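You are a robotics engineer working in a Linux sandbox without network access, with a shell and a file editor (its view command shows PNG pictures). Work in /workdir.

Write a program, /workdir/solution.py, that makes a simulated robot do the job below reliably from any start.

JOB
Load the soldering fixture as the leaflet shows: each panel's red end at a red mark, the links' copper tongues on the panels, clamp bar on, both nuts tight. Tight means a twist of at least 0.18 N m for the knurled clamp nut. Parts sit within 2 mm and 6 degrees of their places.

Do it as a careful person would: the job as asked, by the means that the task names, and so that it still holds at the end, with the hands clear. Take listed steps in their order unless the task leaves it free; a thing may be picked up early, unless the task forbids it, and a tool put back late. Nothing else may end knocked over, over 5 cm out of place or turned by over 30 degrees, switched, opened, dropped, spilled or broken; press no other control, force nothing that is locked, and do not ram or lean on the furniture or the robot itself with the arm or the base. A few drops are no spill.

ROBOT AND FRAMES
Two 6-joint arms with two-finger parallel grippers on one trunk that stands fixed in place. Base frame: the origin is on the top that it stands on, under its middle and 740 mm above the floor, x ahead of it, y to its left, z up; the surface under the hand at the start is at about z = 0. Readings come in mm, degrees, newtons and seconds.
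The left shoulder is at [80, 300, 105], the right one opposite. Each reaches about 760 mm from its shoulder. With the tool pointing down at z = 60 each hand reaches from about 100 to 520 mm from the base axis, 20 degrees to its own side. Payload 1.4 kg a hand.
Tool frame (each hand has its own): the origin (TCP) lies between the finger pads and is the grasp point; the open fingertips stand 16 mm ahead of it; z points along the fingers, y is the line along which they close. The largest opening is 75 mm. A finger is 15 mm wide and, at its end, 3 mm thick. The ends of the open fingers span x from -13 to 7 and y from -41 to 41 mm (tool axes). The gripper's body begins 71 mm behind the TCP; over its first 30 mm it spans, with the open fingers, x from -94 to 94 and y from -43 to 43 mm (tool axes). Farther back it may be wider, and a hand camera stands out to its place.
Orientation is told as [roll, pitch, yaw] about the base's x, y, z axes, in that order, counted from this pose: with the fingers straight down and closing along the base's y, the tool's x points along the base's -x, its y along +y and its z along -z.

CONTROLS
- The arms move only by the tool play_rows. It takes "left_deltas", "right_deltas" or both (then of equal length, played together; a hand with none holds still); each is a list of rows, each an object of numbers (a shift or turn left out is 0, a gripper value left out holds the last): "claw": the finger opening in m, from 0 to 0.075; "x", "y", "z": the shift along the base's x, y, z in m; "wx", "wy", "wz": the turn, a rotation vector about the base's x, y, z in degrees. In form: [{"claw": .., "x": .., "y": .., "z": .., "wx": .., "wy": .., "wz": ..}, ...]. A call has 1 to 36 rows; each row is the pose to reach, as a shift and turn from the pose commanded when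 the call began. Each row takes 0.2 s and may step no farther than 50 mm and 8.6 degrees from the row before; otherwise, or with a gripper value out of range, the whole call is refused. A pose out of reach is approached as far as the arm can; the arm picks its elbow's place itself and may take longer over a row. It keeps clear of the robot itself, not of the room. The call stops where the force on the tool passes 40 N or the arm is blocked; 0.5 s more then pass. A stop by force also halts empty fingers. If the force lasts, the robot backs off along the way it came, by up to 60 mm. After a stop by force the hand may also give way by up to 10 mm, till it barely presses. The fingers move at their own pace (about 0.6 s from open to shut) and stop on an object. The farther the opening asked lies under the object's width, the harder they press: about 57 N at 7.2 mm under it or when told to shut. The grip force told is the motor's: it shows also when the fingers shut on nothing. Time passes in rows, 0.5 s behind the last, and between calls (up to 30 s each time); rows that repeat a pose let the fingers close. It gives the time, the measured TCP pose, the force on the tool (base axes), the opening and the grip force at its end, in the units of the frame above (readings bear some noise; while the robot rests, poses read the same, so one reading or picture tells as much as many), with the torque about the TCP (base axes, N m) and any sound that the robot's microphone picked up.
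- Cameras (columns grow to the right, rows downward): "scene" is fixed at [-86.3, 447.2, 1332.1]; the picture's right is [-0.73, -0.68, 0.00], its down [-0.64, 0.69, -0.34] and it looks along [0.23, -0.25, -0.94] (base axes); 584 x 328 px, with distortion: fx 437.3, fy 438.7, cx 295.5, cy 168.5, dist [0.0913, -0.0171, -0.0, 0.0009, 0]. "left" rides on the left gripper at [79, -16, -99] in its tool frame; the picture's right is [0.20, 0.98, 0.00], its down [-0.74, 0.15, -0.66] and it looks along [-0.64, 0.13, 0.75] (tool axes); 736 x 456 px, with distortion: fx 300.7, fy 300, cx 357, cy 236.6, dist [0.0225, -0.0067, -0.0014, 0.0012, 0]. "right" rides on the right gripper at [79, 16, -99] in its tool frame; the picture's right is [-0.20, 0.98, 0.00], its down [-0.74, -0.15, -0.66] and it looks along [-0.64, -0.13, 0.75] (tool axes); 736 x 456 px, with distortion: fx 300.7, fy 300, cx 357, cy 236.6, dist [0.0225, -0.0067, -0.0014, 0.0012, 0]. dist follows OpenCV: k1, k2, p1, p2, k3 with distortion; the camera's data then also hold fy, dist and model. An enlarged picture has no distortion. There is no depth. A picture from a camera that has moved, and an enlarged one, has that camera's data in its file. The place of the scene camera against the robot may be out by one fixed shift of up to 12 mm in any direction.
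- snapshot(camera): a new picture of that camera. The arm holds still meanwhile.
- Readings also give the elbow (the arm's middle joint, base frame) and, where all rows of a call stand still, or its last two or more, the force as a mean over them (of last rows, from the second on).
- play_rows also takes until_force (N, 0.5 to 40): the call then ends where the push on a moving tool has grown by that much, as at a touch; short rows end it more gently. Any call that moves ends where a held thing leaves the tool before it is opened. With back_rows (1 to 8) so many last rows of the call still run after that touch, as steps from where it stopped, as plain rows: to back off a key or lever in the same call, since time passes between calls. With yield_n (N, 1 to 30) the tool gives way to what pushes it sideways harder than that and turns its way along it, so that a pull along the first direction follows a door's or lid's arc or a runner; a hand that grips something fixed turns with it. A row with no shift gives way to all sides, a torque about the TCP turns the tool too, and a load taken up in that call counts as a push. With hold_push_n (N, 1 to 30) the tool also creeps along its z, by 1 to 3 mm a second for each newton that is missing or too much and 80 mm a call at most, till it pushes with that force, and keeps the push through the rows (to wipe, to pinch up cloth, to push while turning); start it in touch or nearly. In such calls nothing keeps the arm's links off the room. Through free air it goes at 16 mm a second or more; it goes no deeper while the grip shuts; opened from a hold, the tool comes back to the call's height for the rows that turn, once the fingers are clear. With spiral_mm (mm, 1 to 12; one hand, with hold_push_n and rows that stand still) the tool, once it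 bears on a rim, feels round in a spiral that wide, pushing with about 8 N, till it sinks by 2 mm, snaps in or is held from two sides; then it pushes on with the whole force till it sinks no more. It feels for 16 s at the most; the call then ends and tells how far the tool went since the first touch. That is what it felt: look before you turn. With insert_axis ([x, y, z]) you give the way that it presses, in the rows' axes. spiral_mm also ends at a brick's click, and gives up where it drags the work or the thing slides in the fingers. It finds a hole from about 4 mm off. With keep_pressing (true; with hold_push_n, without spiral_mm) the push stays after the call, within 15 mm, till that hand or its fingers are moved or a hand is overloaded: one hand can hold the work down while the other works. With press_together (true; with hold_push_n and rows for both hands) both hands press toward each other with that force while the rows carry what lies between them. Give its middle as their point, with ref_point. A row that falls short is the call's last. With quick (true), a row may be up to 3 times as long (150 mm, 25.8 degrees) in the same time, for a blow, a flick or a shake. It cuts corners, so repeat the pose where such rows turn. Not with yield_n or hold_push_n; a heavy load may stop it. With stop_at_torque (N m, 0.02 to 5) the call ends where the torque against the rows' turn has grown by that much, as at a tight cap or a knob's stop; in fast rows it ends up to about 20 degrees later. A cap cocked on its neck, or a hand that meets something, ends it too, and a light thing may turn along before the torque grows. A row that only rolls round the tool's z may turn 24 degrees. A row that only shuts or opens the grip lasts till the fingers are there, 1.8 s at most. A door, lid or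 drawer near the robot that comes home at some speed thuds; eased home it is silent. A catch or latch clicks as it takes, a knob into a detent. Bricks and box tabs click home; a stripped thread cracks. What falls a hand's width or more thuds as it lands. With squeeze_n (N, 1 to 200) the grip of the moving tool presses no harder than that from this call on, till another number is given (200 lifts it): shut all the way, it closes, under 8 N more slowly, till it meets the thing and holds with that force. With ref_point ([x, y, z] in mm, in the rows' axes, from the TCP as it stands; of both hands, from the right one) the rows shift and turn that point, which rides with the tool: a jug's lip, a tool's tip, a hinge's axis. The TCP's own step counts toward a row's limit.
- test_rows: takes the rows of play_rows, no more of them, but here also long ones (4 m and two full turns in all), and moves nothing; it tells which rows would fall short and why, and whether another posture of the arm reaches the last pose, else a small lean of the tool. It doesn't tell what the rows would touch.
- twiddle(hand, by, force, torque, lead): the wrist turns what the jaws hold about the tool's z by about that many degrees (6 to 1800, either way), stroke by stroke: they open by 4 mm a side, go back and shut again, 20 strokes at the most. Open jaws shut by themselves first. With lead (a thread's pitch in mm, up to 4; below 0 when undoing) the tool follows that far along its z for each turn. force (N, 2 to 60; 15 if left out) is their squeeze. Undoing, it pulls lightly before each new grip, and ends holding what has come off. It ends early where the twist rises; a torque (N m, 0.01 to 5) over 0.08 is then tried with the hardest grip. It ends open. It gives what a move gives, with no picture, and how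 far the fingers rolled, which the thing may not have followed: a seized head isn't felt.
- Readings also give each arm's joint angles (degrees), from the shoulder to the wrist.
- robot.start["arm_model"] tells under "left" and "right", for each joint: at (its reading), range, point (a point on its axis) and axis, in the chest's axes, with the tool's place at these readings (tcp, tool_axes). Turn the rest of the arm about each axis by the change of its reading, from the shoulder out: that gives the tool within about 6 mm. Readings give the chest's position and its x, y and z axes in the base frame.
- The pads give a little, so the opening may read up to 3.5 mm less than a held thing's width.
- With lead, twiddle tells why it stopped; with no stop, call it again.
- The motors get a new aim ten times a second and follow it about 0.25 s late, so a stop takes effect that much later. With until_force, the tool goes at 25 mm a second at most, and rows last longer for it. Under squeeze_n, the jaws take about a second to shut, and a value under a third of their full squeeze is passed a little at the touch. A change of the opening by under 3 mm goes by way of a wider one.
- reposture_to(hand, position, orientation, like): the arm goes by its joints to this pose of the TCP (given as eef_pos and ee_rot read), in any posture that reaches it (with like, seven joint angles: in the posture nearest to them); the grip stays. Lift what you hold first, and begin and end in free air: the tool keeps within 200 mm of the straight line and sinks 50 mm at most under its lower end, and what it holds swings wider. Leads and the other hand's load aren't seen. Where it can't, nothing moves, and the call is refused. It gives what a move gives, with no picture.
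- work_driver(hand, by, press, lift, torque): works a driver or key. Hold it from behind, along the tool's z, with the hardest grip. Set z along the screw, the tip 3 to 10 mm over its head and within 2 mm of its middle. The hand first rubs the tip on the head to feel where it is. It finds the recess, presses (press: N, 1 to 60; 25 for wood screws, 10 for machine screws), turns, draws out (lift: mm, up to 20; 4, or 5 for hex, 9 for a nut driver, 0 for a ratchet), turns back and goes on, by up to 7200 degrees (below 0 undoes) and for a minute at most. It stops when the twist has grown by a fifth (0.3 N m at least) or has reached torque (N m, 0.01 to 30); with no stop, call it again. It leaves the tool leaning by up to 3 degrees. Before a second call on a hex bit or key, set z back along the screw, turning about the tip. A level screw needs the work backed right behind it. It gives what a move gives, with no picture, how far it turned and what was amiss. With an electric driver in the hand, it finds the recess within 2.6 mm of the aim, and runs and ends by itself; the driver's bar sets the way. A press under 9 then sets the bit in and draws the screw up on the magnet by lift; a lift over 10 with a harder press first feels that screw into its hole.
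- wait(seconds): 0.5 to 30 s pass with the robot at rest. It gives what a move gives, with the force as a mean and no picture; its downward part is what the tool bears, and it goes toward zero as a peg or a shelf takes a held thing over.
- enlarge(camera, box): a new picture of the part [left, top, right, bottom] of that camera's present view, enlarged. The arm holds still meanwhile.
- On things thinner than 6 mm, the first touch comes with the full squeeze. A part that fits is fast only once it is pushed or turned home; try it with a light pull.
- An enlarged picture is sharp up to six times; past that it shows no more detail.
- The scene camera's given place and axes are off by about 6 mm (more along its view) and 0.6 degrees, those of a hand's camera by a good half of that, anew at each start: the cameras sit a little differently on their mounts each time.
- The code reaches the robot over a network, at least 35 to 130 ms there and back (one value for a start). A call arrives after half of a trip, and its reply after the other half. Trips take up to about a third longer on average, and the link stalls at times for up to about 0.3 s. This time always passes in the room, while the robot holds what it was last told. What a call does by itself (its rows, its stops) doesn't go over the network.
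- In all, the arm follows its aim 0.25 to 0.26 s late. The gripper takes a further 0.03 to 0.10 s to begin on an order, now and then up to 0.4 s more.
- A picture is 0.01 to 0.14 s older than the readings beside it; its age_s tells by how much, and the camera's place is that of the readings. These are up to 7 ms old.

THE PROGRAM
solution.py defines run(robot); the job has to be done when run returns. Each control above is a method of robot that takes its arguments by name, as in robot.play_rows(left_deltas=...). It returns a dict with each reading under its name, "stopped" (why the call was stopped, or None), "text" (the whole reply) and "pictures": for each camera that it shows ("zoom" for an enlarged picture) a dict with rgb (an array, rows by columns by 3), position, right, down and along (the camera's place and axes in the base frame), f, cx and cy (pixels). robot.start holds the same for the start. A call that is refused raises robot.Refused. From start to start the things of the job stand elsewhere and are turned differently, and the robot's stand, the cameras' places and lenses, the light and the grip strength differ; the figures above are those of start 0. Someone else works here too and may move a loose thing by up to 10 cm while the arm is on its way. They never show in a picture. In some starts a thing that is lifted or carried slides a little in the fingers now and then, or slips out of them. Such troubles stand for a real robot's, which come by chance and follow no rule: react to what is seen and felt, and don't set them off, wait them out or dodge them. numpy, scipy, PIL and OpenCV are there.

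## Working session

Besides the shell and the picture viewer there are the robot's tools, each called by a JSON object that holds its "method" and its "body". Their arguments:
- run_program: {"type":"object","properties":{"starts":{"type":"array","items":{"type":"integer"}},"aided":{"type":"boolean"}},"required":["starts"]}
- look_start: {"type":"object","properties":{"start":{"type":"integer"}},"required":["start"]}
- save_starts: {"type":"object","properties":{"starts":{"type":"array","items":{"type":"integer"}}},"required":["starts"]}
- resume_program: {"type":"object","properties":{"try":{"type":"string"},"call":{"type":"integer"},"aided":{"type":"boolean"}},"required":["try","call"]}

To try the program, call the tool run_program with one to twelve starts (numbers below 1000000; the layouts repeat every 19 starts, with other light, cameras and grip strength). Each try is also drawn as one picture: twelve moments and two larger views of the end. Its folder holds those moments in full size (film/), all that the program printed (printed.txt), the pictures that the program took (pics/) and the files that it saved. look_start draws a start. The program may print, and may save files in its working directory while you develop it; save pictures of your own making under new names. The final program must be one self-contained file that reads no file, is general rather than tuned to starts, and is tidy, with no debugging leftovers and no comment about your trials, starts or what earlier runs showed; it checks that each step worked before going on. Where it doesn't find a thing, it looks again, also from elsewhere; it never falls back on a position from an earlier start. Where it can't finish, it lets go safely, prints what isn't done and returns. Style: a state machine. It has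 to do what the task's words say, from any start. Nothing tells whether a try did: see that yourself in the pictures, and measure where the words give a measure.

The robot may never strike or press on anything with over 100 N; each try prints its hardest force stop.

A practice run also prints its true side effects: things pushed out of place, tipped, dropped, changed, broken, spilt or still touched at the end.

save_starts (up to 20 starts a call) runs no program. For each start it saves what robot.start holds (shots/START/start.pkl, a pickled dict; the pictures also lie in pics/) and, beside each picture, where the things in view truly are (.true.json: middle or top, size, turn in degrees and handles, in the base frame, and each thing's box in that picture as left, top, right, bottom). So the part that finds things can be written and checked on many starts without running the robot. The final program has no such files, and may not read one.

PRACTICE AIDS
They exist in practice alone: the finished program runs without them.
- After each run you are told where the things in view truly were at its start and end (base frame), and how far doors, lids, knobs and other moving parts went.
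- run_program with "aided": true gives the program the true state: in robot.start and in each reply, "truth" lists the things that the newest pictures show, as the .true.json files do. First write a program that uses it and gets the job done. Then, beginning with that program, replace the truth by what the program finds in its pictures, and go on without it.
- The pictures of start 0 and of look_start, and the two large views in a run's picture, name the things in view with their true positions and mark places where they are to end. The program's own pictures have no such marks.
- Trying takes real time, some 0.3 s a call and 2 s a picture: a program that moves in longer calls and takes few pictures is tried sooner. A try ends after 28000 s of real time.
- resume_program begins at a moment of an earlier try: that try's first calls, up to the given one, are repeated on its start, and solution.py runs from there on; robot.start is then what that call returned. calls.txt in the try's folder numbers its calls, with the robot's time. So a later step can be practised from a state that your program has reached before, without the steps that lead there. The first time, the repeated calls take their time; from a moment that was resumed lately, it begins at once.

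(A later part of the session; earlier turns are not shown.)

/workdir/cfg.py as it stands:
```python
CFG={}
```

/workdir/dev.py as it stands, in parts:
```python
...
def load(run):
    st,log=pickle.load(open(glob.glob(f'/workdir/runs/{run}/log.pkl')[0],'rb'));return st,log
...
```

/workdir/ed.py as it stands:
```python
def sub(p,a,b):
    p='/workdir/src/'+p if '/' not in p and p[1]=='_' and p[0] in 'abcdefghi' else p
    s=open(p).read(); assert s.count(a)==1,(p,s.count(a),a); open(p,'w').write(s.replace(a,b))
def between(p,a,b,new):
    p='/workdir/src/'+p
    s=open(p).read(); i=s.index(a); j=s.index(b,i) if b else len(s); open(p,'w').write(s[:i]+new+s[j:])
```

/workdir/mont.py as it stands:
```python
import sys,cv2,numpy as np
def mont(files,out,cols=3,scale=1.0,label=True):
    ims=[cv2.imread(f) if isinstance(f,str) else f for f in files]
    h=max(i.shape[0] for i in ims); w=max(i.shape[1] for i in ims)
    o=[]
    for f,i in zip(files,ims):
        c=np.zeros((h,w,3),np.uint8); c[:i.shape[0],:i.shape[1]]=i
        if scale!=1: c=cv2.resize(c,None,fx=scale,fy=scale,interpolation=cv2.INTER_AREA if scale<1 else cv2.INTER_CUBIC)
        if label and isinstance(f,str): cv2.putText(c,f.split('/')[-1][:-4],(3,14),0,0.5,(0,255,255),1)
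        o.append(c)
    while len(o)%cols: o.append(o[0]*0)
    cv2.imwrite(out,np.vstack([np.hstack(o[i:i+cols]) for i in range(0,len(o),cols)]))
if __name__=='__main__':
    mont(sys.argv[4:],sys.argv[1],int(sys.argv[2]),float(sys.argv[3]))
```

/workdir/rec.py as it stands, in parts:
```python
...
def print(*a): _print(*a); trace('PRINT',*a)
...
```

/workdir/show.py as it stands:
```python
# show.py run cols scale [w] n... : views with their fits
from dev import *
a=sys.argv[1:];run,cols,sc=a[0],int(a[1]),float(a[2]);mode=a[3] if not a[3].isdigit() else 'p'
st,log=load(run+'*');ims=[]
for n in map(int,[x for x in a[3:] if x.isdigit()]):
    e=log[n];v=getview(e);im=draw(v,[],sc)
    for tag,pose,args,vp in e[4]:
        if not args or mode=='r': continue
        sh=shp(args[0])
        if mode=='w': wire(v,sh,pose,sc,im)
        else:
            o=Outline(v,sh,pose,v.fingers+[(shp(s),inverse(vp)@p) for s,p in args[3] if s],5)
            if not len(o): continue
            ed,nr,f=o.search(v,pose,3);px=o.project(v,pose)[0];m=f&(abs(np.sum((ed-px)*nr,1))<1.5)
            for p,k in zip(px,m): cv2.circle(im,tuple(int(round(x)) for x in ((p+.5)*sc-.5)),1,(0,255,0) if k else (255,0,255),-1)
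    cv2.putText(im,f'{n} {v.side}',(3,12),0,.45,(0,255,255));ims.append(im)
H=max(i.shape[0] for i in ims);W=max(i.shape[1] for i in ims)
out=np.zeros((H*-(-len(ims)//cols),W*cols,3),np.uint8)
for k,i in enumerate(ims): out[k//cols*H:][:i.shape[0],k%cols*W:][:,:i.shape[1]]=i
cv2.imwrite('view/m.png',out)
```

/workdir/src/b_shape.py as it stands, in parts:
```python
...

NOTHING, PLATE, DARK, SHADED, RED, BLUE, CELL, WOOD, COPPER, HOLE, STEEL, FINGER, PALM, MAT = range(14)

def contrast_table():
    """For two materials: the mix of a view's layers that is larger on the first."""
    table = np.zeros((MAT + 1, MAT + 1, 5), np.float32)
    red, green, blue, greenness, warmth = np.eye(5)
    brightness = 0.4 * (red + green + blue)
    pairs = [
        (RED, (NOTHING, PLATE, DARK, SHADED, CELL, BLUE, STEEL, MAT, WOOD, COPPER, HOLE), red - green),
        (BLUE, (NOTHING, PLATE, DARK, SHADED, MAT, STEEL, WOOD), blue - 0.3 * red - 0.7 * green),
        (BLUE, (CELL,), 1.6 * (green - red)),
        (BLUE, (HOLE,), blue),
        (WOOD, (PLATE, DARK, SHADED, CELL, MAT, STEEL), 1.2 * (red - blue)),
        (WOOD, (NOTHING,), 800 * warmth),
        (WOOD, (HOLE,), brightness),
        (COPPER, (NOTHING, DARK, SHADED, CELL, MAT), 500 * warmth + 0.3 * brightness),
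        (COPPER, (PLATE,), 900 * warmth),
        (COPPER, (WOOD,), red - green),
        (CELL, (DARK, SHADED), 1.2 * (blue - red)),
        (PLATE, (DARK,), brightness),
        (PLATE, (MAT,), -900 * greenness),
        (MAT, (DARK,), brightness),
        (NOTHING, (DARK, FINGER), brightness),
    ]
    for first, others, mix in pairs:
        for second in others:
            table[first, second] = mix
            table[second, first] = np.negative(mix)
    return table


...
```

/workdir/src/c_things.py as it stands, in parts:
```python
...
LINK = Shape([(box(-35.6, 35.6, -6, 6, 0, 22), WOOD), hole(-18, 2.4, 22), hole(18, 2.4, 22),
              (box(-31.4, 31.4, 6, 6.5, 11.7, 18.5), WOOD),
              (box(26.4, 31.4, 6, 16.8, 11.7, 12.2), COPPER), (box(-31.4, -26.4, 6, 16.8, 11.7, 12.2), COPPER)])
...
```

```bash
cd /workdir && sed -i 's/6, 6.5, 11.7, 18.5), WOOD/6, 6.5, 11.7, 18.5), STRIP/' src/c_things.py && python3 - <<'E'
from ed import *
sub('b_shape.py',"COPPER, HOLE, STEEL, FINGER, PALM, MAT = range(14)","COPPER, STRIP, HOLE, STEEL, FINGER, PALM, MAT = range(15)")
sub('b_shape.py',"        (WOOD, (HOLE,), brightness),\n","        (WOOD, (HOLE,), brightness),\n        (WOOD, (STRIP,), 1.5 * green - 0.9 * red),\n")
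E
python3 t_links.py 019_start0 019_start5| head -4; ./build.sh cfg.py rec.py
```

```text
held 12 share [0.89 0.91 0.95] tilt [0.4 0.7 0.7] flips 0 lead 37
pregrasp 3 share [0.98 0.98 0.99] tilt [0.7  1.18 1.3 ] flips 0 lead 99
seen 103 share [0.76 0.82 0.96] tilt [1.2  2.36 6.2 ] flips 0 lead 34
verify 3 share [0.93 0.93 0.94] tilt [0.4  0.48 0.5 ] flips 0 lead 66
1738 solution.py
```

{"method": "run_program", "body": {"starts": [0,5,4,1], "aided": true}}

```text
start 0: the program ran to its end; ended at 1018 s after 927 calls; force stops 0; side effects: none; picture: runs/022_start0/film.png
truly, at the start (base frame, mm): red-tipped solar panel middle [200.0, 389.0, 17.0], turned -91.0 degrees; red-tipped solar panel middle [198.0, 297.0, 17.0], turned 89.0 degrees; red-tipped solar panel middle [264.0, 388.0, 17.0], turned 89.0 degrees; red-tipped solar panel middle [262.0, 296.0, 17.0], turned -91.0 degrees; red-tipped solar panel middle [327.0, 341.0, 17.0], turned -91.0 degrees; tab link middle [104.0, -30.0, 11.0], turned -92.0 degrees; tab link middle [137.0, -188.0, 11.0], turned 110.0 degrees; tab link middle [289.0, -180.0, 15.0], turned -174.0 degrees; tab link middle [306.0, -321.0, 15.0], turned -95.0 degrees; clamp bar middle [394.0, 85.0, 6.0], turned 93.0 degrees; knurled clamp nut middle [369.0, -176.0, 12.0], turned 41.0 degrees; knurled clamp nut middle [352.0, -354.0, 12.0], turned 58.0 degrees; black parts tray middle [314.0, -268.0, 5.0], turned -95.0 degrees; panel rest middle [263.0, 342.0, 8.0], turned -91.0 degrees; leaflet middle [596.0, 60.0, 133.0], turned -90.0 degrees
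truly, at the end (base frame, mm): red-tipped solar panel middle [262.0, 118.0, 22.0], turned -180.0 degrees; red-tipped solar panel middle [262.0, 2.0, 22.0], turned -180.0 degrees; red-tipped solar panel middle [262.0, -56.0, 22.0], turned 0.0 degrees; red-tipped solar panel middle [262.0, 176.0, 22.0], turned 0.0 degrees; red-tipped solar panel middle [262.0, 60.0, 22.0], turned 0.0 degrees; tab link middle [297.0, 147.0, 23.0], turned -90.0 degrees; tab link middle [228.0, 89.0, 23.0], turned 90.0 degrees; tab link middle [296.0, 31.0, 23.0], turned -90.0 degrees; tab link middle [228.0, -27.0, 23.0], turned 90.0 degrees; clamp bar middle [262.0, 60.0, 29.0], turned 90.0 degrees; knurled clamp nut middle [262.0, -98.0, 43.0], turned 24.0 degrees; knurled clamp nut middle [262.0, 218.0, 43.0], turned -49.0 degrees; panel rest middle [263.0, 342.0, 8.0], turned -91.0 degrees; black parts tray middle [313.0, -273.0, 5.0], turned -96.0 degrees; leaflet middle [596.0, 60.0, 133.0], turned -90.0 degrees
Setback with the link between panels 2 and 3: the right hand cannot get there.
Setback with the nut beside panel 5: the fingers did not close on the part.
Setback with the nut beside panel 5: the fingers did not close on the part.
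Setback with the nut beside panel 5: the nut does not get tight.
Setback with the nut beside panel 5: the part is not where it was.
Setback with the nut beside panel 5: the part is not where it was.
Setback with the nut beside panel 5: the part is not where it was.
Setback with the nut beside panel 5: the right hand cannot get there.
Setback with the nut beside panel 5: the right hand cannot get there.
Setback with the nut beside panel 5: the right hand cannot get there.
Setback with the nut beside panel 5: the right hand cannot get there.
Setback with the nut beside panel 5: the right hand cannot get there.
Setback with the nut beside panel 5: the right hand cannot get there.
Setback with the nut beside panel 5: the right hand cannot get there.
Not done: nut beside panel 5.
real s 1391 cpu 59 calls 927

start 5: the program ran to its end; ended at 505 s after 400 calls; force stops 1, the hardest at 57 N; side effects: sf tray is still touched; picture: runs/022_start5/film.png
truly, at the start (base frame, mm): red-tipped solar panel middle [250.0, 310.0, 17.0], turned -102.0 degrees; red-tipped solar panel middle [232.0, 220.0, 17.0], turned 78.0 degrees; red-tipped solar panel middle [313.0, 297.0, 17.0], turned 78.0 degrees; red-tipped solar panel middle [295.0, 207.0, 17.0], turned -102.0 degrees; red-tipped solar panel middle [367.0, 239.0, 17.0], turned -102.0 degrees; tab link middle [163.0, -348.0, 16.0], turned 13.0 degrees; tab link middle [162.0, -465.0, 11.0], turned 120.0 degrees; tab link middle [246.0, -369.0, 15.0], turned -77.0 degrees; tab link middle [270.0, -472.0, 15.0], turned -77.0 degrees; clamp bar middle [366.0, -56.0, 6.0], turned -83.0 degrees; knurled clamp nut middle [320.0, -307.0, 12.0], turned 164.0 degrees; knurled clamp nut middle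 [498.0, -381.0, 8.0], turned 45.0 degrees; panel rest middle [304.0, 252.0, 8.0], turned -102.0 degrees; black parts tray middle [260.0, -420.0, 5.0], turned -77.0 degrees; leaflet middle [578.0, -43.0, 133.0], turned -94.0 degrees
truly, at the end (base frame, mm): red-tipped solar panel middle [262.0, -90.0, 22.0], turned 0.0 degrees; red-tipped solar panel middle [262.0, -148.0, 22.0], turned -180.0 degrees; red-tipped solar panel middle [262.0, -206.0, 22.0], turned 0.0 degrees; red-tipped solar panel middle [262.0, 26.0, 22.0], turned 0.0 degrees; red-tipped solar panel middle [262.0, -32.0, 22.0], turned 180.0 degrees; tab link middle [203.0, -236.0, 34.0], turned -59.0 degrees; tab link middle [44.0, -335.0, 11.0], turned 76.0 degrees; tab link middle [296.0, -3.0, 23.0], turned -90.0 degrees; tab link middle [122.0, -380.0, 31.0], turned -138.0 degrees; clamp bar middle [366.0, -56.0, 6.0], turned -83.0 degrees; knurled clamp nut middle [286.0, -373.0, 16.0], turned 95.0 degrees; knurled clamp nut middle [498.0, -381.0, 8.0], turned 45.0 degrees; black parts tray middle [161.0, -352.0, 19.0], turned -149.0 degrees; panel rest middle [304.0, 252.0, 8.0], turned -102.0 degrees
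Setback with the link between panels 3 and 4: the right hand cannot get there.
Setback with the link between panels 3 and 4: the part is not where it was.
A link was not found.
A link was not found.
Setback with the link between panels 3 and 4: the part is not where it was.
Not done: link between panels 3 and 4, link between panels 2 and 3, link between panels 4 and 5, clamp bar, nut beside panel 1, nut beside panel 5.
real s 828 cpu 28 calls 400

start 4: the program ran to its end; ended at 895 s after 972 calls; force stops 2, the hardest at 40 N; side effects: none; picture: runs/022_start4/film.png
truly, at the start (base frame, mm): red-tipped solar panel middle [304.0, 369.0, 17.0], turned -106.0 degrees; red-tipped solar panel middle [279.0, 281.0, 17.0], turned 74.0 degrees; red-tipped solar panel middle [366.0, 352.0, 17.0], turned 74.0 degrees; red-tipped solar panel middle [340.0, 263.0, 17.0], turned -106.0 degrees; red-tipped solar panel middle [414.0, 290.0, 17.0], turned -106.0 degrees; tab link middle [215.0, -342.0, 15.0], turned 67.0 degrees; tab link middle [172.0, -453.0, 11.0], turned 54.0 degrees; tab link middle [265.0, -289.0, 15.0], turned -79.0 degrees; tab link middle [293.0, -437.0, 15.0], turned -173.0 degrees; clamp bar middle [438.0, -122.0, 6.0], turned 93.0 degrees; knurled clamp nut middle [347.0, -311.0, 12.0], turned 155.0 degrees; knurled clamp nut middle [397.0, -397.0, 10.0], turned 118.0 degrees; panel rest middle [353.0, 308.0, 8.0], turned -106.0 degrees; black parts tray middle [277.0, -341.0, 5.0], turned -79.0 degrees; leaflet middle [586.0, -20.0, 133.0], turned -91.0 degrees
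truly, at the end (base frame, mm): red-tipped solar panel middle [262.0, 68.0, 22.0], turned 180.0 degrees; red-tipped solar panel middle [262.0, -106.0, 21.0], turned 0.0 degrees; red-tipped solar panel middle [262.0, -48.0, 21.0], turned 180.0 degrees; red-tipped solar panel middle [262.0, 126.0, 22.0], turned 0.0 degrees; red-tipped solar panel middle [262.0, 10.0, 22.0], turned 0.0 degrees; tab link middle [296.0, -19.0, 23.0], turned -90.0 degrees; tab link middle [297.0, 97.0, 23.0], turned -90.0 degrees; tab link middle [227.0, 39.0, 23.0], turned 90.0 degrees; tab link middle [228.0, -77.0, 23.0], turned 90.0 degrees; clamp bar middle [262.0, 10.0, 29.0], turned 90.0 degrees; knurled clamp nut middle [268.0, 223.0, 8.0], turned 104.0 degrees; knurled clamp nut middle [262.0, 168.0, 43.0], turned 12.0 degrees; black parts tray middle [277.0, -341.0, 5.0], turned -79.0 degrees; panel rest middle [353.0, 308.0, 8.0], turned -106.0 degrees
Setback with the link between panels 2 and 3: the part is not where it was.
Setback with the link between panels 4 and 5: the right hand cannot get there.
Setback with the link between panels 4 and 5: the right hand cannot get there.
Setback with the link between panels 4 and 5: the right hand cannot get there.
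Setback with the link between panels 4 and 5: the right hand cannot get there.
Setback with the link between panels 4 and 5: the right hand cannot get there.
Setback with the nut beside panel 1: the part is not where it was.
Setback with the nut beside panel 1: the right hand cannot get there.
Setback with the nut beside panel 1: the part does not lie under the hand as it seemed to.
Setback with the nut beside panel 1: the part does not lie under the hand as it seemed to.
Setback with the nut beside panel 1: the part does not lie under the hand as it seemed to.
Setback with the nut beside panel 1: the nut does not get tight.
Setback with the nut beside panel 1: the part is not where it was.
Setback with the nut beside panel 1: the hand was stopped over the fixture.
Setback with the nut beside panel 1: the hand was stopped over the fixture.
Not done: nut beside panel 1, nut beside panel 5.
real s 1356 cpu 71 calls 972

start 1: the program ran to its end; ended at 1047 s after 806 calls; force stops 0; side effects: none; picture: runs/022_start1/film.png
truly, at the start (base frame, mm): red-tipped solar panel middle [304.0, 208.0, 17.0], turned -116.0 degrees; red-tipped solar panel middle [264.0, 125.0, 17.0], turned 64.0 degrees; red-tipped solar panel middle [361.0, 180.0, 17.0], turned 64.0 degrees; red-tipped solar panel middle [321.0, 97.0, 17.0], turned -116.0 degrees; red-tipped solar panel middle [399.0, 110.0, 17.0], turned -116.0 degrees; tab link middle [147.0, -410.0, 11.0], turned -25.0 degrees; tab link middle [182.0, -554.0, 11.0], turned 24.0 degrees; tab link middle [245.0, -376.0, 12.0], turned -178.0 degrees; tab link middle [298.0, -609.0, 15.0], turned 135.0 degrees; clamp bar middle [390.0, -213.0, 6.0], turned -86.0 degrees; knurled clamp nut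 middle [374.0, -476.0, 12.0], turned -72.0 degrees; knurled clamp nut middle [365.0, -590.0, 12.0], turned -99.0 degrees; leaflet middle [569.0, -253.0, 133.0], turned -95.0 degrees; panel rest middle [341.0, 138.0, 8.0], turned -116.0 degrees; black parts tray middle [316.0, -542.0, 5.0], turned -99.0 degrees
truly, at the end (base frame, mm): red-tipped solar panel middle [262.0, -132.0, 22.0], turned 180.0 degrees; red-tipped solar panel middle [262.0, -190.0, 22.0], turned 0.0 degrees; red-tipped solar panel middle [262.0, -306.0, 22.0], turned 0.0 degrees; red-tipped solar panel middle [262.0, -248.0, 22.0], turned 180.0 degrees; red-tipped solar panel middle [262.0, -74.0, 22.0], turned 0.0 degrees; tab link middle [227.0, -277.0, 23.0], turned 90.0 degrees; tab link middle [228.0, -161.0, 23.0], turned 90.0 degrees; tab link middle [297.0, -103.0, 23.0], turned -90.0 degrees; tab link middle [297.0, -219.0, 23.0], turned -90.0 degrees; clamp bar middle [262.0, -191.0, 29.0], turned -90.0 degrees; knurled clamp nut middle [374.0, -476.0, 12.0], turned -72.0 degrees; knurled clamp nut middle [262.0, -32.0, 43.0], turned 5.0 degrees; black parts tray middle [316.0, -542.0, 5.0], turned -99.0 degrees; panel rest middle [341.0, 138.0, 8.0], turned -116.0 degrees; leaflet middle [569.0, -253.0, 133.0], turned -95.0 degrees
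Setback with the panel 3: the left hand cannot get there.
A panel was not found.
Setback with the panel 4: the left hand cannot get there.
Setback with the nut beside panel 1: the nut does not get tight.
Setback with the nut beside panel 1: the part is not where it was.
Setback with the nut beside panel 1: the part is not where it was.
Setback with the nut beside panel 1: the part is not where it was.
Setback with the nut beside panel 1: the part is not where it was.
A nut was not found.
Setback with the nut beside panel 1: the part is not where it was.
Setback with the nut beside panel 1: the part is not where it was.
Not done: nut beside panel 1, nut beside panel 5.
real s 1431 cpu 98 calls 806
```

```bash
cd /workdir && for r in 0 5 4 1; do echo == $r; grep -h " reach \|stopped\|SOUND" runs/022_start$r/trace.txt | sed 's/out of reach, approached as far as the arm can//' | cut -c1-200; done
```

```text
== 0
311 reach ["right hand : row 1 (row 1: the arm would meet the robot's body; short by 24.0 mm and 1.0 degrees)"]
769   stopped play_rows stopped in row 11 (right hand): the held thing left the tool; the commanded pose is now the measured one
773   stopped play_rows stopped in row 10 (right hand): the held thing left the tool; the commanded pose is now the measured one
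777   stopped play_rows stopped in row 11 (right hand): the held thing left the tool; the commanded pose is now the measured one
782   stopped play_rows stopped in row 10 (right hand): the held thing left the tool; the commanded pose is now the measured one
786   stopped play_rows stopped in row 10 (right hand): the held thing left the tool; the commanded pose is now the measured one
790   stopped play_rows stopped in row 8 (right hand): the held thing left the tool; the commanded pose is now the measured one
794   stopped play_rows stopped in row 10 (right hand): the held thing left the tool; the commanded pose is now the measured one
800   stopped play_rows stopped in row 11 (right hand): the held thing left the tool; the commanded pose is now the measured one
804   stopped play_rows stopped in row 9 (right hand): the held thing left the tool; the commanded pose is now the measured one
808   stopped play_rows stopped in row 9 (right hand): the held thing left the tool; the commanded pose is now the measured one
812   stopped play_rows stopped in row 9 (right hand): the held thing left the tool; the commanded pose is now the measured one
817   stopped play_rows stopped in row 9 (right hand): the held thing left the tool; the commanded pose is now the measured one
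821   stopped play_rows stopped in row 9 (right hand): the held thing left the tool; the commanded pose is now the measured one
825   stopped play_rows stopped in row 7 (right hand): the held thing left the tool; the commanded pose is now the measured one
829   stopped play_rows stopped in row 9 (right hand): the held thing left the tool; the commanded pose is now the measured one
834   stopped play_rows stopped in row 9 (right hand): the held thing left the tool; the commanded pose is now the measured one
838   stopped play_rows stopped in row 9 (right hand): the held thing left the tool; the commanded pose is now the measured one
842   stopped play_rows stopped in row 10 (right hand): the held thing left the tool; the commanded pose is now the measured one
846   stopped play_rows stopped in row 11 (right hand): the held thing left the tool; the commanded pose is now the measured one
851   stopped play_rows stopped in row 9 (right hand): the held thing left the tool; the commanded pose is now the measured one
855   stopped play_rows stopped in row 9 (right hand): the held thing left the tool; the commanded pose is now the measured one
859   stopped play_rows stopped in row 9 (right hand): the held thing left the tool; the commanded pose is now the measured one
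863   stopped play_rows stopped in row 12 (right hand): the held thing left the tool; the commanded pose is now the measured one
868   stopped play_rows stopped in row 7 (right hand): the held thing left the tool; the commanded pose is now the measured one
873   stopped play_rows stopped in row 7 (right hand): the held thing left the tool; the commanded pose is now the measured one
877   stopped play_rows stopped in row 9 (right hand): the held thing left the tool; the commanded pose is now the measured one
881   stopped play_rows stopped in row 10 (right hand): the held thing left the tool; the commanded pose is now the measured one
912 reach ['right hand : row 2 (row 2: joint 4 at its end (1 is at the shoulder); short by 13.0 mm and 0.0 degrees)']
914 reach ['right hand : row 1 (row 1: joint 4 at its end (1 is at the shoulder); short by 9.0 mm and 0.0 degrees)']
916 reach ['right hand : row 1 (row 1: joint 4 at its end (1 is at the shoulder); short by 10.0 mm and 0.0 degrees)']
918 reach ['right hand : row 1 (row 1: joint 4 at its end (1 is at the shoulder); short by 9.0 mm and 0.0 degrees)']
920 reach ['right hand : row 1 (row 1: joint 4 at its end (1 is at the shoulder); short by 9.0 mm and 0.0 degrees)']
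922 reach ['right hand : row 1 (row 1: joint 4 at its end (1 is at the shoulder); short by 10.0 mm and 0.0 degrees)']
924 reach ['right hand : row 1 (row 1: joint 4 at its end (1 is at the shoulder); short by 10.0 mm and 0.0 degrees)']
926 reach ['right hand : row 1 (row 1: joint 4 at its end (1 is at the shoulder); short by 10.0 mm and 0.0 degrees)']
927 reach ['right hand : row 1 (row 1: joint 4 at its end (1 is at the shoulder); short by 19.0 mm and 0.0 degrees)']
== 5
232   stopped play_rows stopped in row 3 (right hand): the force on the tool passed its limit at 57 N (the readings are from after the stop); the commanded pose is now the measured one
232 reach ['right hand : row 3 (row 3: joint 6 at its end (1 is at the shoulder); short by 20.0 mm and 5.0 degrees)']
== 4
363 reach ["right hand : row 12 (row 12: the arm would meet the robot's body; short by 2.0 mm and 8.0 degrees)"]
366 reach ["right hand : row 1 (row 1: the arm would meet the robot's body; short by 3.0 mm and 0.0 degrees)"]
425 reach ["right hand : row 1 (row 1: the arm would meet the robot's body; short by 2.0 mm and 3.0 degrees)"]
428 reach ["right hand : row 1 (row 1: the arm would meet the robot's body; short by 3.0 mm and 0.0 degrees)"]
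487 reach ["right hand : row 1 (row 1: the arm would meet the robot's body; short by 1.0 mm and 4.0 degrees)"]
639 reach ['right hand : row 4 (row 4: joint 4 at its end (1 is at the shoulder); short by 4.0 mm and 0.0 degrees)']
770   stopped play_rows stopped in row 14 (left hand): the held thing left the tool; the commanded pose is now the measured one
774   stopped play_rows stopped in row 9 (left hand): the held thing left the tool; the commanded pose is now the measured one
778   stopped play_rows stopped in row 8 (left hand): the held thing left the tool; the commanded pose is now the measured one
782   stopped play_rows stopped in row 11 (left hand): the held thing left the tool; the commanded pose is now the measured one
787   stopped play_rows stopped in row 10 (left hand): the held thing left the tool; the commanded pose is now the measured one
791   stopped play_rows stopped in row 8 (left hand): the held thing left the tool; the commanded pose is now the measured one
795   stopped play_rows stopped in row 8 (left hand): the held thing left the tool; the commanded pose is now the measured one
799   stopped play_rows stopped in row 8 (left hand): the held thing left the tool; the commanded pose is now the measured one
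804   stopped play_rows stopped in row 8 (left hand): the held thing left the tool; the commanded pose is now the measured one
808   stopped play_rows stopped in row 8 (left hand): the held thing left the tool; the commanded pose is now the measured one
812   stopped play_rows stopped in row 8 (left hand): the held thing left the tool; the commanded pose is now the measured one
816   stopped play_rows stopped in row 8 (left hand): the held thing left the tool; the commanded pose is now the measured one
821   stopped play_rows stopped in row 8 (left hand): the held thing left the tool; the commanded pose is now the measured one
825   stopped play_rows stopped in row 8 (left hand): the held thing left the tool; the commanded pose is now the measured one
829   stopped play_rows stopped in row 8 (left hand): the held thing left the tool; the commanded pose is now the measured one
833   stopped play_rows stopped in row 8 (left hand): the held thing left the tool; the commanded pose is now the measured one
838   stopped play_rows stopped in row 8 (left hand): the held thing left the tool; the commanded pose is now the measured one
842   stopped play_rows stopped in row 8 (left hand): the held thing left the tool; the commanded pose is now the measured one
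846   stopped play_rows stopped in row 8 (left hand): the held thing left the tool; the commanded pose is now the measured one
850   stopped play_rows stopped in row 8 (left hand): the held thing left the tool; the commanded pose is now the measured one
855   stopped play_rows stopped in row 8 (left hand): the held thing left the tool; the commanded pose is now the measured one
859   stopped play_rows stopped in row 9 (left hand): the held thing left the tool; the commanded pose is now the measured one
863   stopped play_rows stopped in row 8 (left hand): the held thing left the tool; the commanded pose is now the measured one
867   stopped play_rows stopped in row 9 (left hand): the held thing left the tool; the commanded pose is now the measured one
872   stopped play_rows stopped in row 8 (left hand): the held thing left the tool; the commanded pose is now the measured one
876   stopped play_rows stopped in row 8 (left hand): the held thing left the tool; the commanded pose is now the measured one
880   stopped play_rows stopped in row 8 (left hand): the held thing left the tool; the commanded pose is now the measured one
884   stopped play_rows stopped in row 8 (left hand): the held thing left the tool; the commanded pose is now the measured one
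925   stopped play_rows stopped in row 2 (left hand): the force on the tool passed its limit at 40 N (the readings are from after the stop); the commanded pose is now the measured one
925 PRINT Setback with the nut beside panel 1: the hand was stopped over the fixture.
960   stopped play_rows stopped in row 2 (left hand): the force on the tool passed its limit at 40 N (the readings are from after the stop); the commanded pose is now the measured one
960 PRINT Setback with the nut beside panel 1: the hand was stopped over the fixture.
== 1
67 reach ['left hand : row 2 (row 2: joint 4 at its end (1 is at the shoulder); short by 7.0 mm and 0.0 degrees)']
187 reach ['left hand : row 2 (row 2: joint 4 at its end (1 is at the shoulder); short by 11.0 mm and 0.0 degrees)']
577   stopped play_rows stopped in row 11 (right hand): the held thing left the tool; the commanded pose is now the measured one
582   stopped play_rows stopped in row 10 (right hand): the held thing left the tool; the commanded pose is now the measured one
587   stopped play_rows stopped in row 9 (right hand): the held thing left the tool; the commanded pose is now the measured one
593   stopped play_rows stopped in row 10 (right hand): the held thing left the tool; the commanded pose is now the measured one
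597   stopped play_rows stopped in row 10 (right hand): the held thing left the tool; the commanded pose is now the measured one
601   stopped play_rows stopped in row 11 (right hand): the held thing left the tool; the commanded pose is now the measured one
606   stopped play_rows stopped in row 10 (right hand): the held thing left the tool; the commanded pose is now the measured one
613   stopped play_rows stopped in row 11 (right hand): the held thing left the tool; the commanded pose is now the measured one
617   stopped play_rows stopped in row 9 (right hand): the held thing left the tool; the commanded pose is now the measured one
621   stopped play_rows stopped in row 9 (right hand): the held thing left the tool; the commanded pose is now the measured one
625   stopped play_rows stopped in row 7 (right hand): the held thing left the tool; the commanded pose is now the measured one
631   stopped play_rows stopped in row 8 (right hand): the held thing left the tool; the commanded pose is now the measured one
635   stopped play_rows stopped in row 9 (right hand): the held thing left the tool; the commanded pose is now the measured one
639   stopped play_rows stopped in row 9 (right hand): the held thing left the tool; the commanded pose is now the measured one
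643   stopped play_rows stopped in row 9 (right hand): the held thing left the tool; the commanded pose is now the measured one
648   stopped play_rows stopped in row 9 (right hand): the held thing left the tool; the commanded pose is now the measured one
652   stopped play_rows stopped in row 9 (right hand): the held thing left the tool; the commanded pose is now the measured one
656   stopped play_rows stopped in row 9 (right hand): the held thing left the tool; the commanded pose is now the measured one
660   stopped play_rows stopped in row 9 (right hand): the held thing left the tool; the commanded pose is now the measured one
665   stopped play_rows stopped in row 9 (right hand): the held thing left the tool; the commanded pose is now the measured one
669   stopped play_rows stopped in row 9 (right hand): the held thing left the tool; the commanded pose is now the measured one
673   stopped play_rows stopped in row 8 (right hand): the held thing left the tool; the commanded pose is now the measured one
678   stopped play_rows stopped in row 9 (right hand): the held thing left the tool; the commanded pose is now the measured one
683   stopped play_rows stopped in row 8 (right hand): the held thing left the tool; the commanded pose is now the measured one
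687   stopped play_rows stopped in row 9 (right hand): the held thing left the tool; the commanded pose is now the measured one
691   stopped play_rows stopped in row 9 (right hand): the held thing left the tool; the commanded pose is now the measured one
695   stopped play_rows stopped in row 10 (right hand): the held thing left the tool; the commanded pose is now the measured one
```

```bash
cd /workdir && awk '/plan nut beside panel 1/{f=1} f' runs/022_start0/trace.txt | grep -v " calib \| fixture " | cut -c1-150 | head -75
```

```text
550 plan nut beside panel 1 right (346.5 -355.3 -1.1 y-0.4 t9.4)->(360.0 -40.0 0.0 y30.0 t0.0) lean0 False c36
550 STATE APPROACH
554   seen nut v553 (345.6 -357.2 1.2 y0.2 t1.0) sh1.00 n54 m54
554 approach [-0.9 -1.9 2.2] right (345.6 -357.2 1.2 y0.2 t1.0)->(360.0 -40.0 0.0 y30.0 t0.0) lean0 False c27
554 STATE GRASP
557 pregrasp v556 (347.8 -354.8 2.1 y0.1 t1.2) sh1.00 n54 m53 d[ 2.2 2.5 0.9 -0.1 0.2 -0.2]
559 at grasp [ 0.7 -0.3 1.1 -0. -0.1 0.2] [ 3.5 -1.7 -0.6]
560 closed 27.00 [ 0.7 -0.5 1.9 0.4 -0.1 0.4] [-1.9 -0.7 -0.4] 28.00
560 STATE CARRY
563 STATE SET_DOWN
564 held v563 (359.4 -38.7 15.3 y30.2 t0.4) sh1.00 n43 m43 d[ 0.7 -0.1 0.4 -0.3 -0.3 0.1]
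568 set down [ 0.6 -0. 2.3 -0.3 0.2 0.1] [1.9 2.7 4.7]
570 STATE CHOOSE
570 plan nut beside panel 1 left (360.0 -40.0 0.0 y30.0 t0.0)->(258.9 218.4 35.0 y-59.5 t0.0) lean0 True c6
570 STATE APPROACH
574   seen nut v573 (359.8 -39.1 -1.1 y-0.3 t0.8) sh0.94 n51 m45
574 approach [-0.2 0.9 -1.1] left (359.8 -39.1 -1.1 y-0.3 t0.8)->(258.9 218.4 35.0 y-89.5 t0.0) lean0 True c4
574 STATE GRASP
576 pregrasp v575 (359.4 -39.6 -0.7 y-0.6 t0.6) sh1.00 n54 m54 d[-0.4 -0.5 0.5 0. 0.3 -0.3]
577 at grasp [-0. -0.1 0.2 -0.4 0.1 -0.2] [ 1.2 -0.7 1.2]
578 closed 27.00 [-0. -0.9 3.6 -0.5 0.2 -0. ] [ 0.2 -0.2 0.6] 27.10
578 STATE CARRY
580 STATE SEAT
581 held v580 (256.6 216.7 60.8 y-89.3 t0.3) sh1.00 n43 m42 d[-0.4 -0.4 3. -0. 0.2 0.3]
581 seat [ 2.9 -1.7 26.1 -0.3 -0.5 0. ] 3.34 0 [ 2.3 -1.8 0.4]
583 held v582 (259.0 219.2 47.2 y-89.1 t0.6) sh1.00 n38 m38 d[-0.2 -0.3 0.3 -0.4 0.3 0.1]
583 seat [ 0.7 0.7 12.8 -0.5 -0.2 0. ] 0.99 0 [-0.1 -0.1 1.3]
585 held v584 (257.6 220.2 43.6 y-88.8 t0.9) sh1.00 n43 m43 d[-0. -0.2 0.2 -0.4 -0.1 0.3]
585 seat [-0.4 -0.6 9.1 -0.9 -0.1 -0. ] 0.75 0 [ 1.6 -1.9 1.3]
587 held v586 (257.7 219.0 40.3 y-88.5 t0.3) sh1.00 n43 m43 d[-0. -0. 0.1 0.1 -0. 0.3]
587 seat [-0.1 -0.4 6. -0.2 -0.3 0. ] 0.36 1 [0.8 0. 1.3]
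587 STATE TIGHTEN
588 turned [ 0.8 0.4 18. -0.8 -2.1 -125.2] [ 3.9 -2.7 4.1] 0.06 27.00
590 nut v589 (258.4 218.5 40.4 y0.5 t0.1) sh0.98 n51 m49 d[ 0. 0. 5.4 -0.1 0.1 -0. ]
594 turned [ 0.1 0.3 26.6 -0.4 0.8 -94.2] [1.8 0.4 3. ] 0.08 26.30
596 nut v595 (258.2 218.6 39.6 y0.7 t0.1) sh1.00 n58 m58 d[ 0. 0. 5.2 -0.1 0. 0.1]
600 turned [ 0.1 0.1 27.2 -0.1 0.4 -94.2] [0. 0.3 0.1] 0.06 26.80
605 turned [ 0.1 -0. 26.6 0.4 0.1 -94.9] [ 3.6 -0.2 1.1] 0.09 26.60
609 turned [ 0.1 1.1 24.4 -0.2 -0. -95.4] [ 1.2 -0.9 2. ] 0.04 26.60
611 nut v610 (258.1 218.0 38.3 y0.5 t0.1) sh0.98 n57 m55 d[-0. 0. 3.9 -0.1 -0. 0. ]
614 turned [ 0.3 1.9 24.6 0.4 0.7 -95.9] [ 1.2 0.7 -0.7] 0.08 26.60
619 turned [ 0.2 1.9 24.8 0. 0.3 -95. ] [ 4.5 -1.6 1.4] 0.08 26.50
623 turned [ 0.7 3.7 23.6 -0.2 0.2 -95.1] [ 0.8 -2.5 2.4] 0.07 26.90
628 turned [ -0.2 0.5 23.8 0.3 0.1 -94.7] [4.4 0.1 2.3] 0.07 26.30
630 nut v629 (258.1 218.1 36.5 y0.5 t0.1) sh0.95 n56 m50 d[ 0. 0. 2. -0.1 -0. -0. ]
634 turned [ -0. 0.5 23.5 -0.1 0.2 -94.3] [ 0.2 -0.5 0.4] 0.08 26.80
639 turned [ 0. 1.4 23.3 0. 0.1 -95. ] [ 3.7 -2.8 0.9] 0.06 26.50
643 turned [ -0. 1. 20.8 0.3 0.5 -95.7] [-1.2 0.2 -0.5] 0.10 26.60
648 turned [ -0. 0.5 22.6 0.2 0.3 -94.8] [2.4 0.4 0.9] 0.06 26.80
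650 nut v649 (258.1 217.9 34.7 y0.5 t0.1) sh0.98 n57 m55 d[ 0. 0. 0.2 -0.1 0. 0. ]
653 turned [ -0.4 -4.9 22.1 -1.5 -1.8 -93.8] [ 1.5 -3.2 2.6] 0.39 26.20
654 turned [ -1.9 -5.6 21.9 -1.7 -2. -105.4] [ 1.2 -2.4 1.6] 0.36 26.20
655 STATE VERIFY
658 verify v657 (258.3 219.0 35.0 y0.5 t0.1) sh1.00 n50 m50 d[-0. 0.1 0. -0.2 -0. -0. ]
658 STATE CHOOSE
658 plan nut beside panel 5 right (378.2 -178.5 2.7 y0.1 t3.3)->(261.8 -97.6 35.0 y-74.4 t0.0) lean0 True c6
658 STATE APPROACH
662   seen nut v661 (367.7 -176.4 1.9 y-0.6 t0.6) sh0.98 n53 m51
662 approach [-10.5 2. -0.7] right (367.7 -176.4 1.9 y-0.6 t0.6)->(261.8 -97.6 35.0 y45.6 t0.0) lean0 True c4
662 STATE GRASP
665 pregrasp v664 (365.8 -177.1 0.9 y-0.7 t0.3) sh1.00 n54 m54 d[-1.9 -0.7 -1. -0.3 -0.1 -0.1]
668 at grasp [ 0.1 0.3 0.7 -0.1 -0. -0.1] [0.2 0.7 1.1]
669 closed 29.60 [-0.7 -1.3 0.6 -0.2 0.1 0.8] [-0.1 0.7 1.2] 27.30
669 PRINT Setback with the nut beside panel 5: the fingers did not close on the part.
669 STATE RECOVER
673   seen nut v672 (365.4 -178.7 1.0 y-0.4 t0.4) sh1.00 n54 m54
673 STATE CHOOSE
673 plan nut beside panel 5 right (365.4 -178.7 1.0 y-0.4 t0.4)->(261.8 -97.6 35.0 y60.6 t0.0) lean0 True c4
673 STATE APPROACH
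675   seen nut v674 (367.0 -179.8 0.5 y-0.4 t1.6) sh1.00 n54 m54
675 approach [ 1.6 -1.1 -0.4] right (367.0 -179.8 0.5 y-0.4 t1.6)->(261.8 -97.6 35.0 y60.6 t0.0) lean0 True c4
675 STATE GRASP
677 pregrasp v676 (365.9 -178.7 0.5 y-0.7 t1.5) sh1.00 n54 m54 d[-1.1 1.1 -0. 0.1 0.2 -0.3]
679 at grasp [0.3 0.4 0.7 0. 0.1 0.1] [ 0.9 -0.7 -0.2]
680 closed 30.80 [-1.1 -0.9 1.2 -0.4 0.3 -0.3] [0.6 0. 0.4] 27.00
```

```bash
cd /workdir && awk '$1>=680 && $1<=800' runs/022_start0/trace.txt | grep "closed\|turned\| nut v\|seat" | grep -v seen | cut -c1-120; python3 - <<'E'
from dev import *
st,log=load('022_start0');print(log[772][3]['text'])
E
python3 show.py 022_start0 3 0.66 w 664 676 672 && cp view/m.png view/a.png; grep -B12 -A3 "^232   stop" runs/022_start5/trace.txt | cut -c1-170
```

```text
680 closed 30.80 [-1.1 -0.9 1.2 -0.4 0.3 -0.3] [0.6 0. 0.4] 27.00
691 closed 27.20 [ 0.5 1.1 -0.6 -0.1 -0.4 -0.1] [3.5 1.2 1.3] 27.60
695 seat [ 2. -1.7 18.7 -1.5 0.6 -0. ] 2.64 0 [2.4 1.3 1. ]
697 seat [ 0.5 0.8 9.6 -1. 0.4 0. ] 1.00 0 [0.5 1.3 0.4]
699 seat [ 0.1 0.1 9.7 -0.4 0.1 -0. ] 0.10 0 [-0.7 -0.4 -0.2]
701 seat [-0.3 0.4 6.7 0.2 0.2 -0. ] 0.49 1 [-0.5 -0.9 0.6]
702 turned [ -2.3 1.8 20.7 2.8 -1.1 -49.6] [1.9 3. 2.9] 0.03 27.10
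704 nut v703 (260.5 -98.0 39.4 y0.2 t0.3) sh0.97 n56 m52 d[-0. -0. 5.5 -0.1 -0.1 -0. ]
708 turned [ 0.7 -0.4 24.4 -0. -0.2 -23. ] [3.8 3.7 1.5] 0.06 26.60
710 nut v709 (260.2 -98.1 39.0 y0.3 t0.2) sh0.98 n59 m57 d[-0. 0. 5.1 -0.1 -0.1 0. ]
713 turned [ -1.5 0.4 25.6 0.2 -0.5 -23.8] [3.6 2.7 0.9] 0.04 26.60
717 turned [ 0.1 -0.1 24.6 -0.1 0.1 -23.4] [3.2 4.2 0.5] 0.05 26.30
721 turned [ -0.9 0. 24.1 0. -0.2 -23.5] [-0.3 2.5 -0.1] 0.04 26.90
723 nut v722 (260.2 -98.3 37.6 y0.2 t0.3) sh1.00 n60 m60 d[-0. 0. 3.7 -0.1 -0.1 0. ]
727 turned [ -0.5 0.1 24.4 -0.1 -0.2 -22.9] [-2.4 1.4 -2.3] 0.08 26.40
731 turned [ -0.6 0.6 21.8 -0.2 -0.1 -23.6] [ 4.3 5.6 -0.3] 0.09 26.90
736 turned [ -0.5 0.2 22.8 -0.3 -0.1 -22.7] [3.2 5.3 0.3] 0.07 26.50
741 turned [ -1. 0.9 21.8 -0.5 0. -23.1] [-0.7 -1.7 0.5] 0.08 26.60
743 nut v742 (259.5 -97.7 35.8 y0.4 t0.3) sh0.98 n58 m56 d[-0. 0. 1.9 -0.1 -0.1 -0. ]
746 turned [ 0.2 -0.2 21.6 0. -0.8 -23.6] [3. 3. 0.2] 0.03 26.60
750 turned [ 1.4 -1.1 21.4 -0.1 -0.2 -23.9] [-2.3 0.3 -0.3] 0.01 26.50
754 turned [ 1.6 -1.3 21.4 0.1 -0.7 -23.7] [3.1 2. 0. ] 0.06 26.90
758 turned [ 1. -0.7 21.3 0.2 0. -23.9] [-0.4 2.9 0.6] 0.04 26.20
760 nut v759 (259.7 -98.3 33.9 y0.3 t0.3) sh0.98 n57 m55 d[-0. 0. 0. -0.1 -0.1 0. ]
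763 turned [ 4.9 -2.3 20. 0.7 -1.4 -20.9] [ 1.6 -0.5 0.5] 0.57 26.80
764 turned [ 6. -4.6 20. 0.5 -2.4 -34.1] [3.7 0.4 0.8] 0.32 25.80
769 turned [18.1 11.8 20.7 1.7 -5. 32.8] [-3. -3. -0.6] -0.03 0.00
773 turned [13.8 15.7 20.9 2.8 -4.4 51.9] [2.5 3.4 0.6] -0.05 0.00
777 turned [17.4 13.6 20.1 2.2 -5.2 43.7] [0.6 2.3 1.1] -0.01 0.00
779 nut v778 (259.9 -97.0 34.6 y0.5 t0.2) sh0.97 n63 m59 d[-0. 0. 0. -0. -0. 0.]
782 turned [15.9 15.1 20.3 2.3 -5.4 45.7] [3.1 3.1 0.2] -0.05 0.00
786 turned [14.4 16.2 20.4 2.4 -4.5 51. ] [-0.4 -1.5 -1. ] 0.00 0.00
790 turned [10.9 19.8 20.9 3. -4.9 69.7] [1.4 1.4 0.6] -0.03 0.00
794 turned [16.1 14.4 21.1 2.3 -4.9 45.7] [ 0. -0.3 -0.1] -0.02 0.50
796 nut v795 (259.9 -97.0 34.6 y0.5 t0.2) sh1.00 n67 m67 d[-0. 0. 0. 0. -0. 0.]
800 turned [16.4 13.6 20.2 1.7 -4.5 36.5] [ 0.6 0.6 -0.1] -0.05 0.00
time_s: 790.9
left_eef_pos: [257.3, 494.1, 139.5]
left_ee_rot: [2.2, 0.8, -45.3]
left_force: [-0.5, -0.4, -0.3]
left_wrist_torque: [-0.01, 0.02, 0.02]
left_grip_width: 53.2
left_finger_force: 0.1
left_joint angles: [-34.8, -0.1, 0.0, 101.6, 76.5, 91.2, -80.2]
left_elbow: [75.9, 311.0, 369.2]
right_eef_pos: [276.6, -80.4, 56.8]
right_ee_rot: [1.1, -5.6, 54.1]
right_force: [2.5, 3.4, 0.6]
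right_wrist_torque: [0.0, -0.03, -0.05]
right_grip_width: 0.0
right_finger_force: 0.2
right_joint angles: [45.5, 14.1, 0.0, 103.6, 56.9, 88.1, -8.5]
right_elbow: [119.0, -240.1, 361.1]
right joints allow a turn about the tool's z of: [130.0, -110.0]
chest position: [0.1, 0.0, 105.0]
chest axes: [[1.0, 0.0, 0.0], [0.0, 1.0, 0.0], [0.0, 0.0, 1.0]]
stopped in row 10 (right hand): the held thing left the tool; the commanded pose is now the measured one
206 verify v205 (306.1 -9.4 13.0 y89.3 t0.6) sh0.95 n92 m82 d[-0. -0.1 -0.3 -0.4 -0.6 -0.1]
206 STATE CHOOSE
220 plan link between panels 3 and 4 right (160.8 -347.6 6.8 y-167.6 t2.0)->(304.4 -125.5 12.0 y89.4 t0.0) lean28 True c21
220 STATE APPROACH
223   seen link v222 (152.8 -474.8 3.4 y-60.2 t1.0) sh0.90 n113 m88
223   seen link v222 (158.3 -349.3 9.3 y-166.8 t2.4) sh0.90 n94 m70
225 approach [-2.5 -1.7 2.5] right (158.3 -349.3 9.3 y-166.8 t2.4)->(304.4 -125.5 12.0 y89.4 t0.0) lean28 True c21
225 STATE GRASP
227 pregrasp v226 (158.9 -349.2 7.3 y-166.7 t0.6) sh0.93 n111 m93 d[-0.6 0.1 -2. 1.8 -0. 0.1]
228 at grasp [ 0.5 -0.5 0.6 -0.4 -0.4 0.1] [ 4.1 -1.2 -0.4]
229 closed 11.30 [ 1.2 -0.4 0.7 -0.3 -0.4 0.1] [0.4 0. 0.1] 35.90
229 STATE CARRY
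232   stopped play_rows stopped in row 3 (right hand): the force on the tool passed its limit at 57 N (the readings are from after the stop); the commanded pose is now th
232 reach ['right hand out of reach, approached as far as the arm can: row 3 (row 3: joint 6 at its end (1 is at the shoulder); short by 20.0 mm and 5.0 degrees)']
232 PRINT Setback with the link between panels 3 and 4: the right hand cannot get there.
232 STATE RECOVER
```

```bash
cd /workdir && python3 show.py 022_start5 3 0.66 r 222 226 && python3 - <<'E'
import cv2,numpy as np,glob
a=cv2.imread('view/a.png');b=cv2.imread('view/m.png');w=min(a.shape[1],b.shape[1]);cv2.imwrite('view/m.png',np.vstack([a[:,:w],b[:,:w]]))
E
```

```text
(no output)
```

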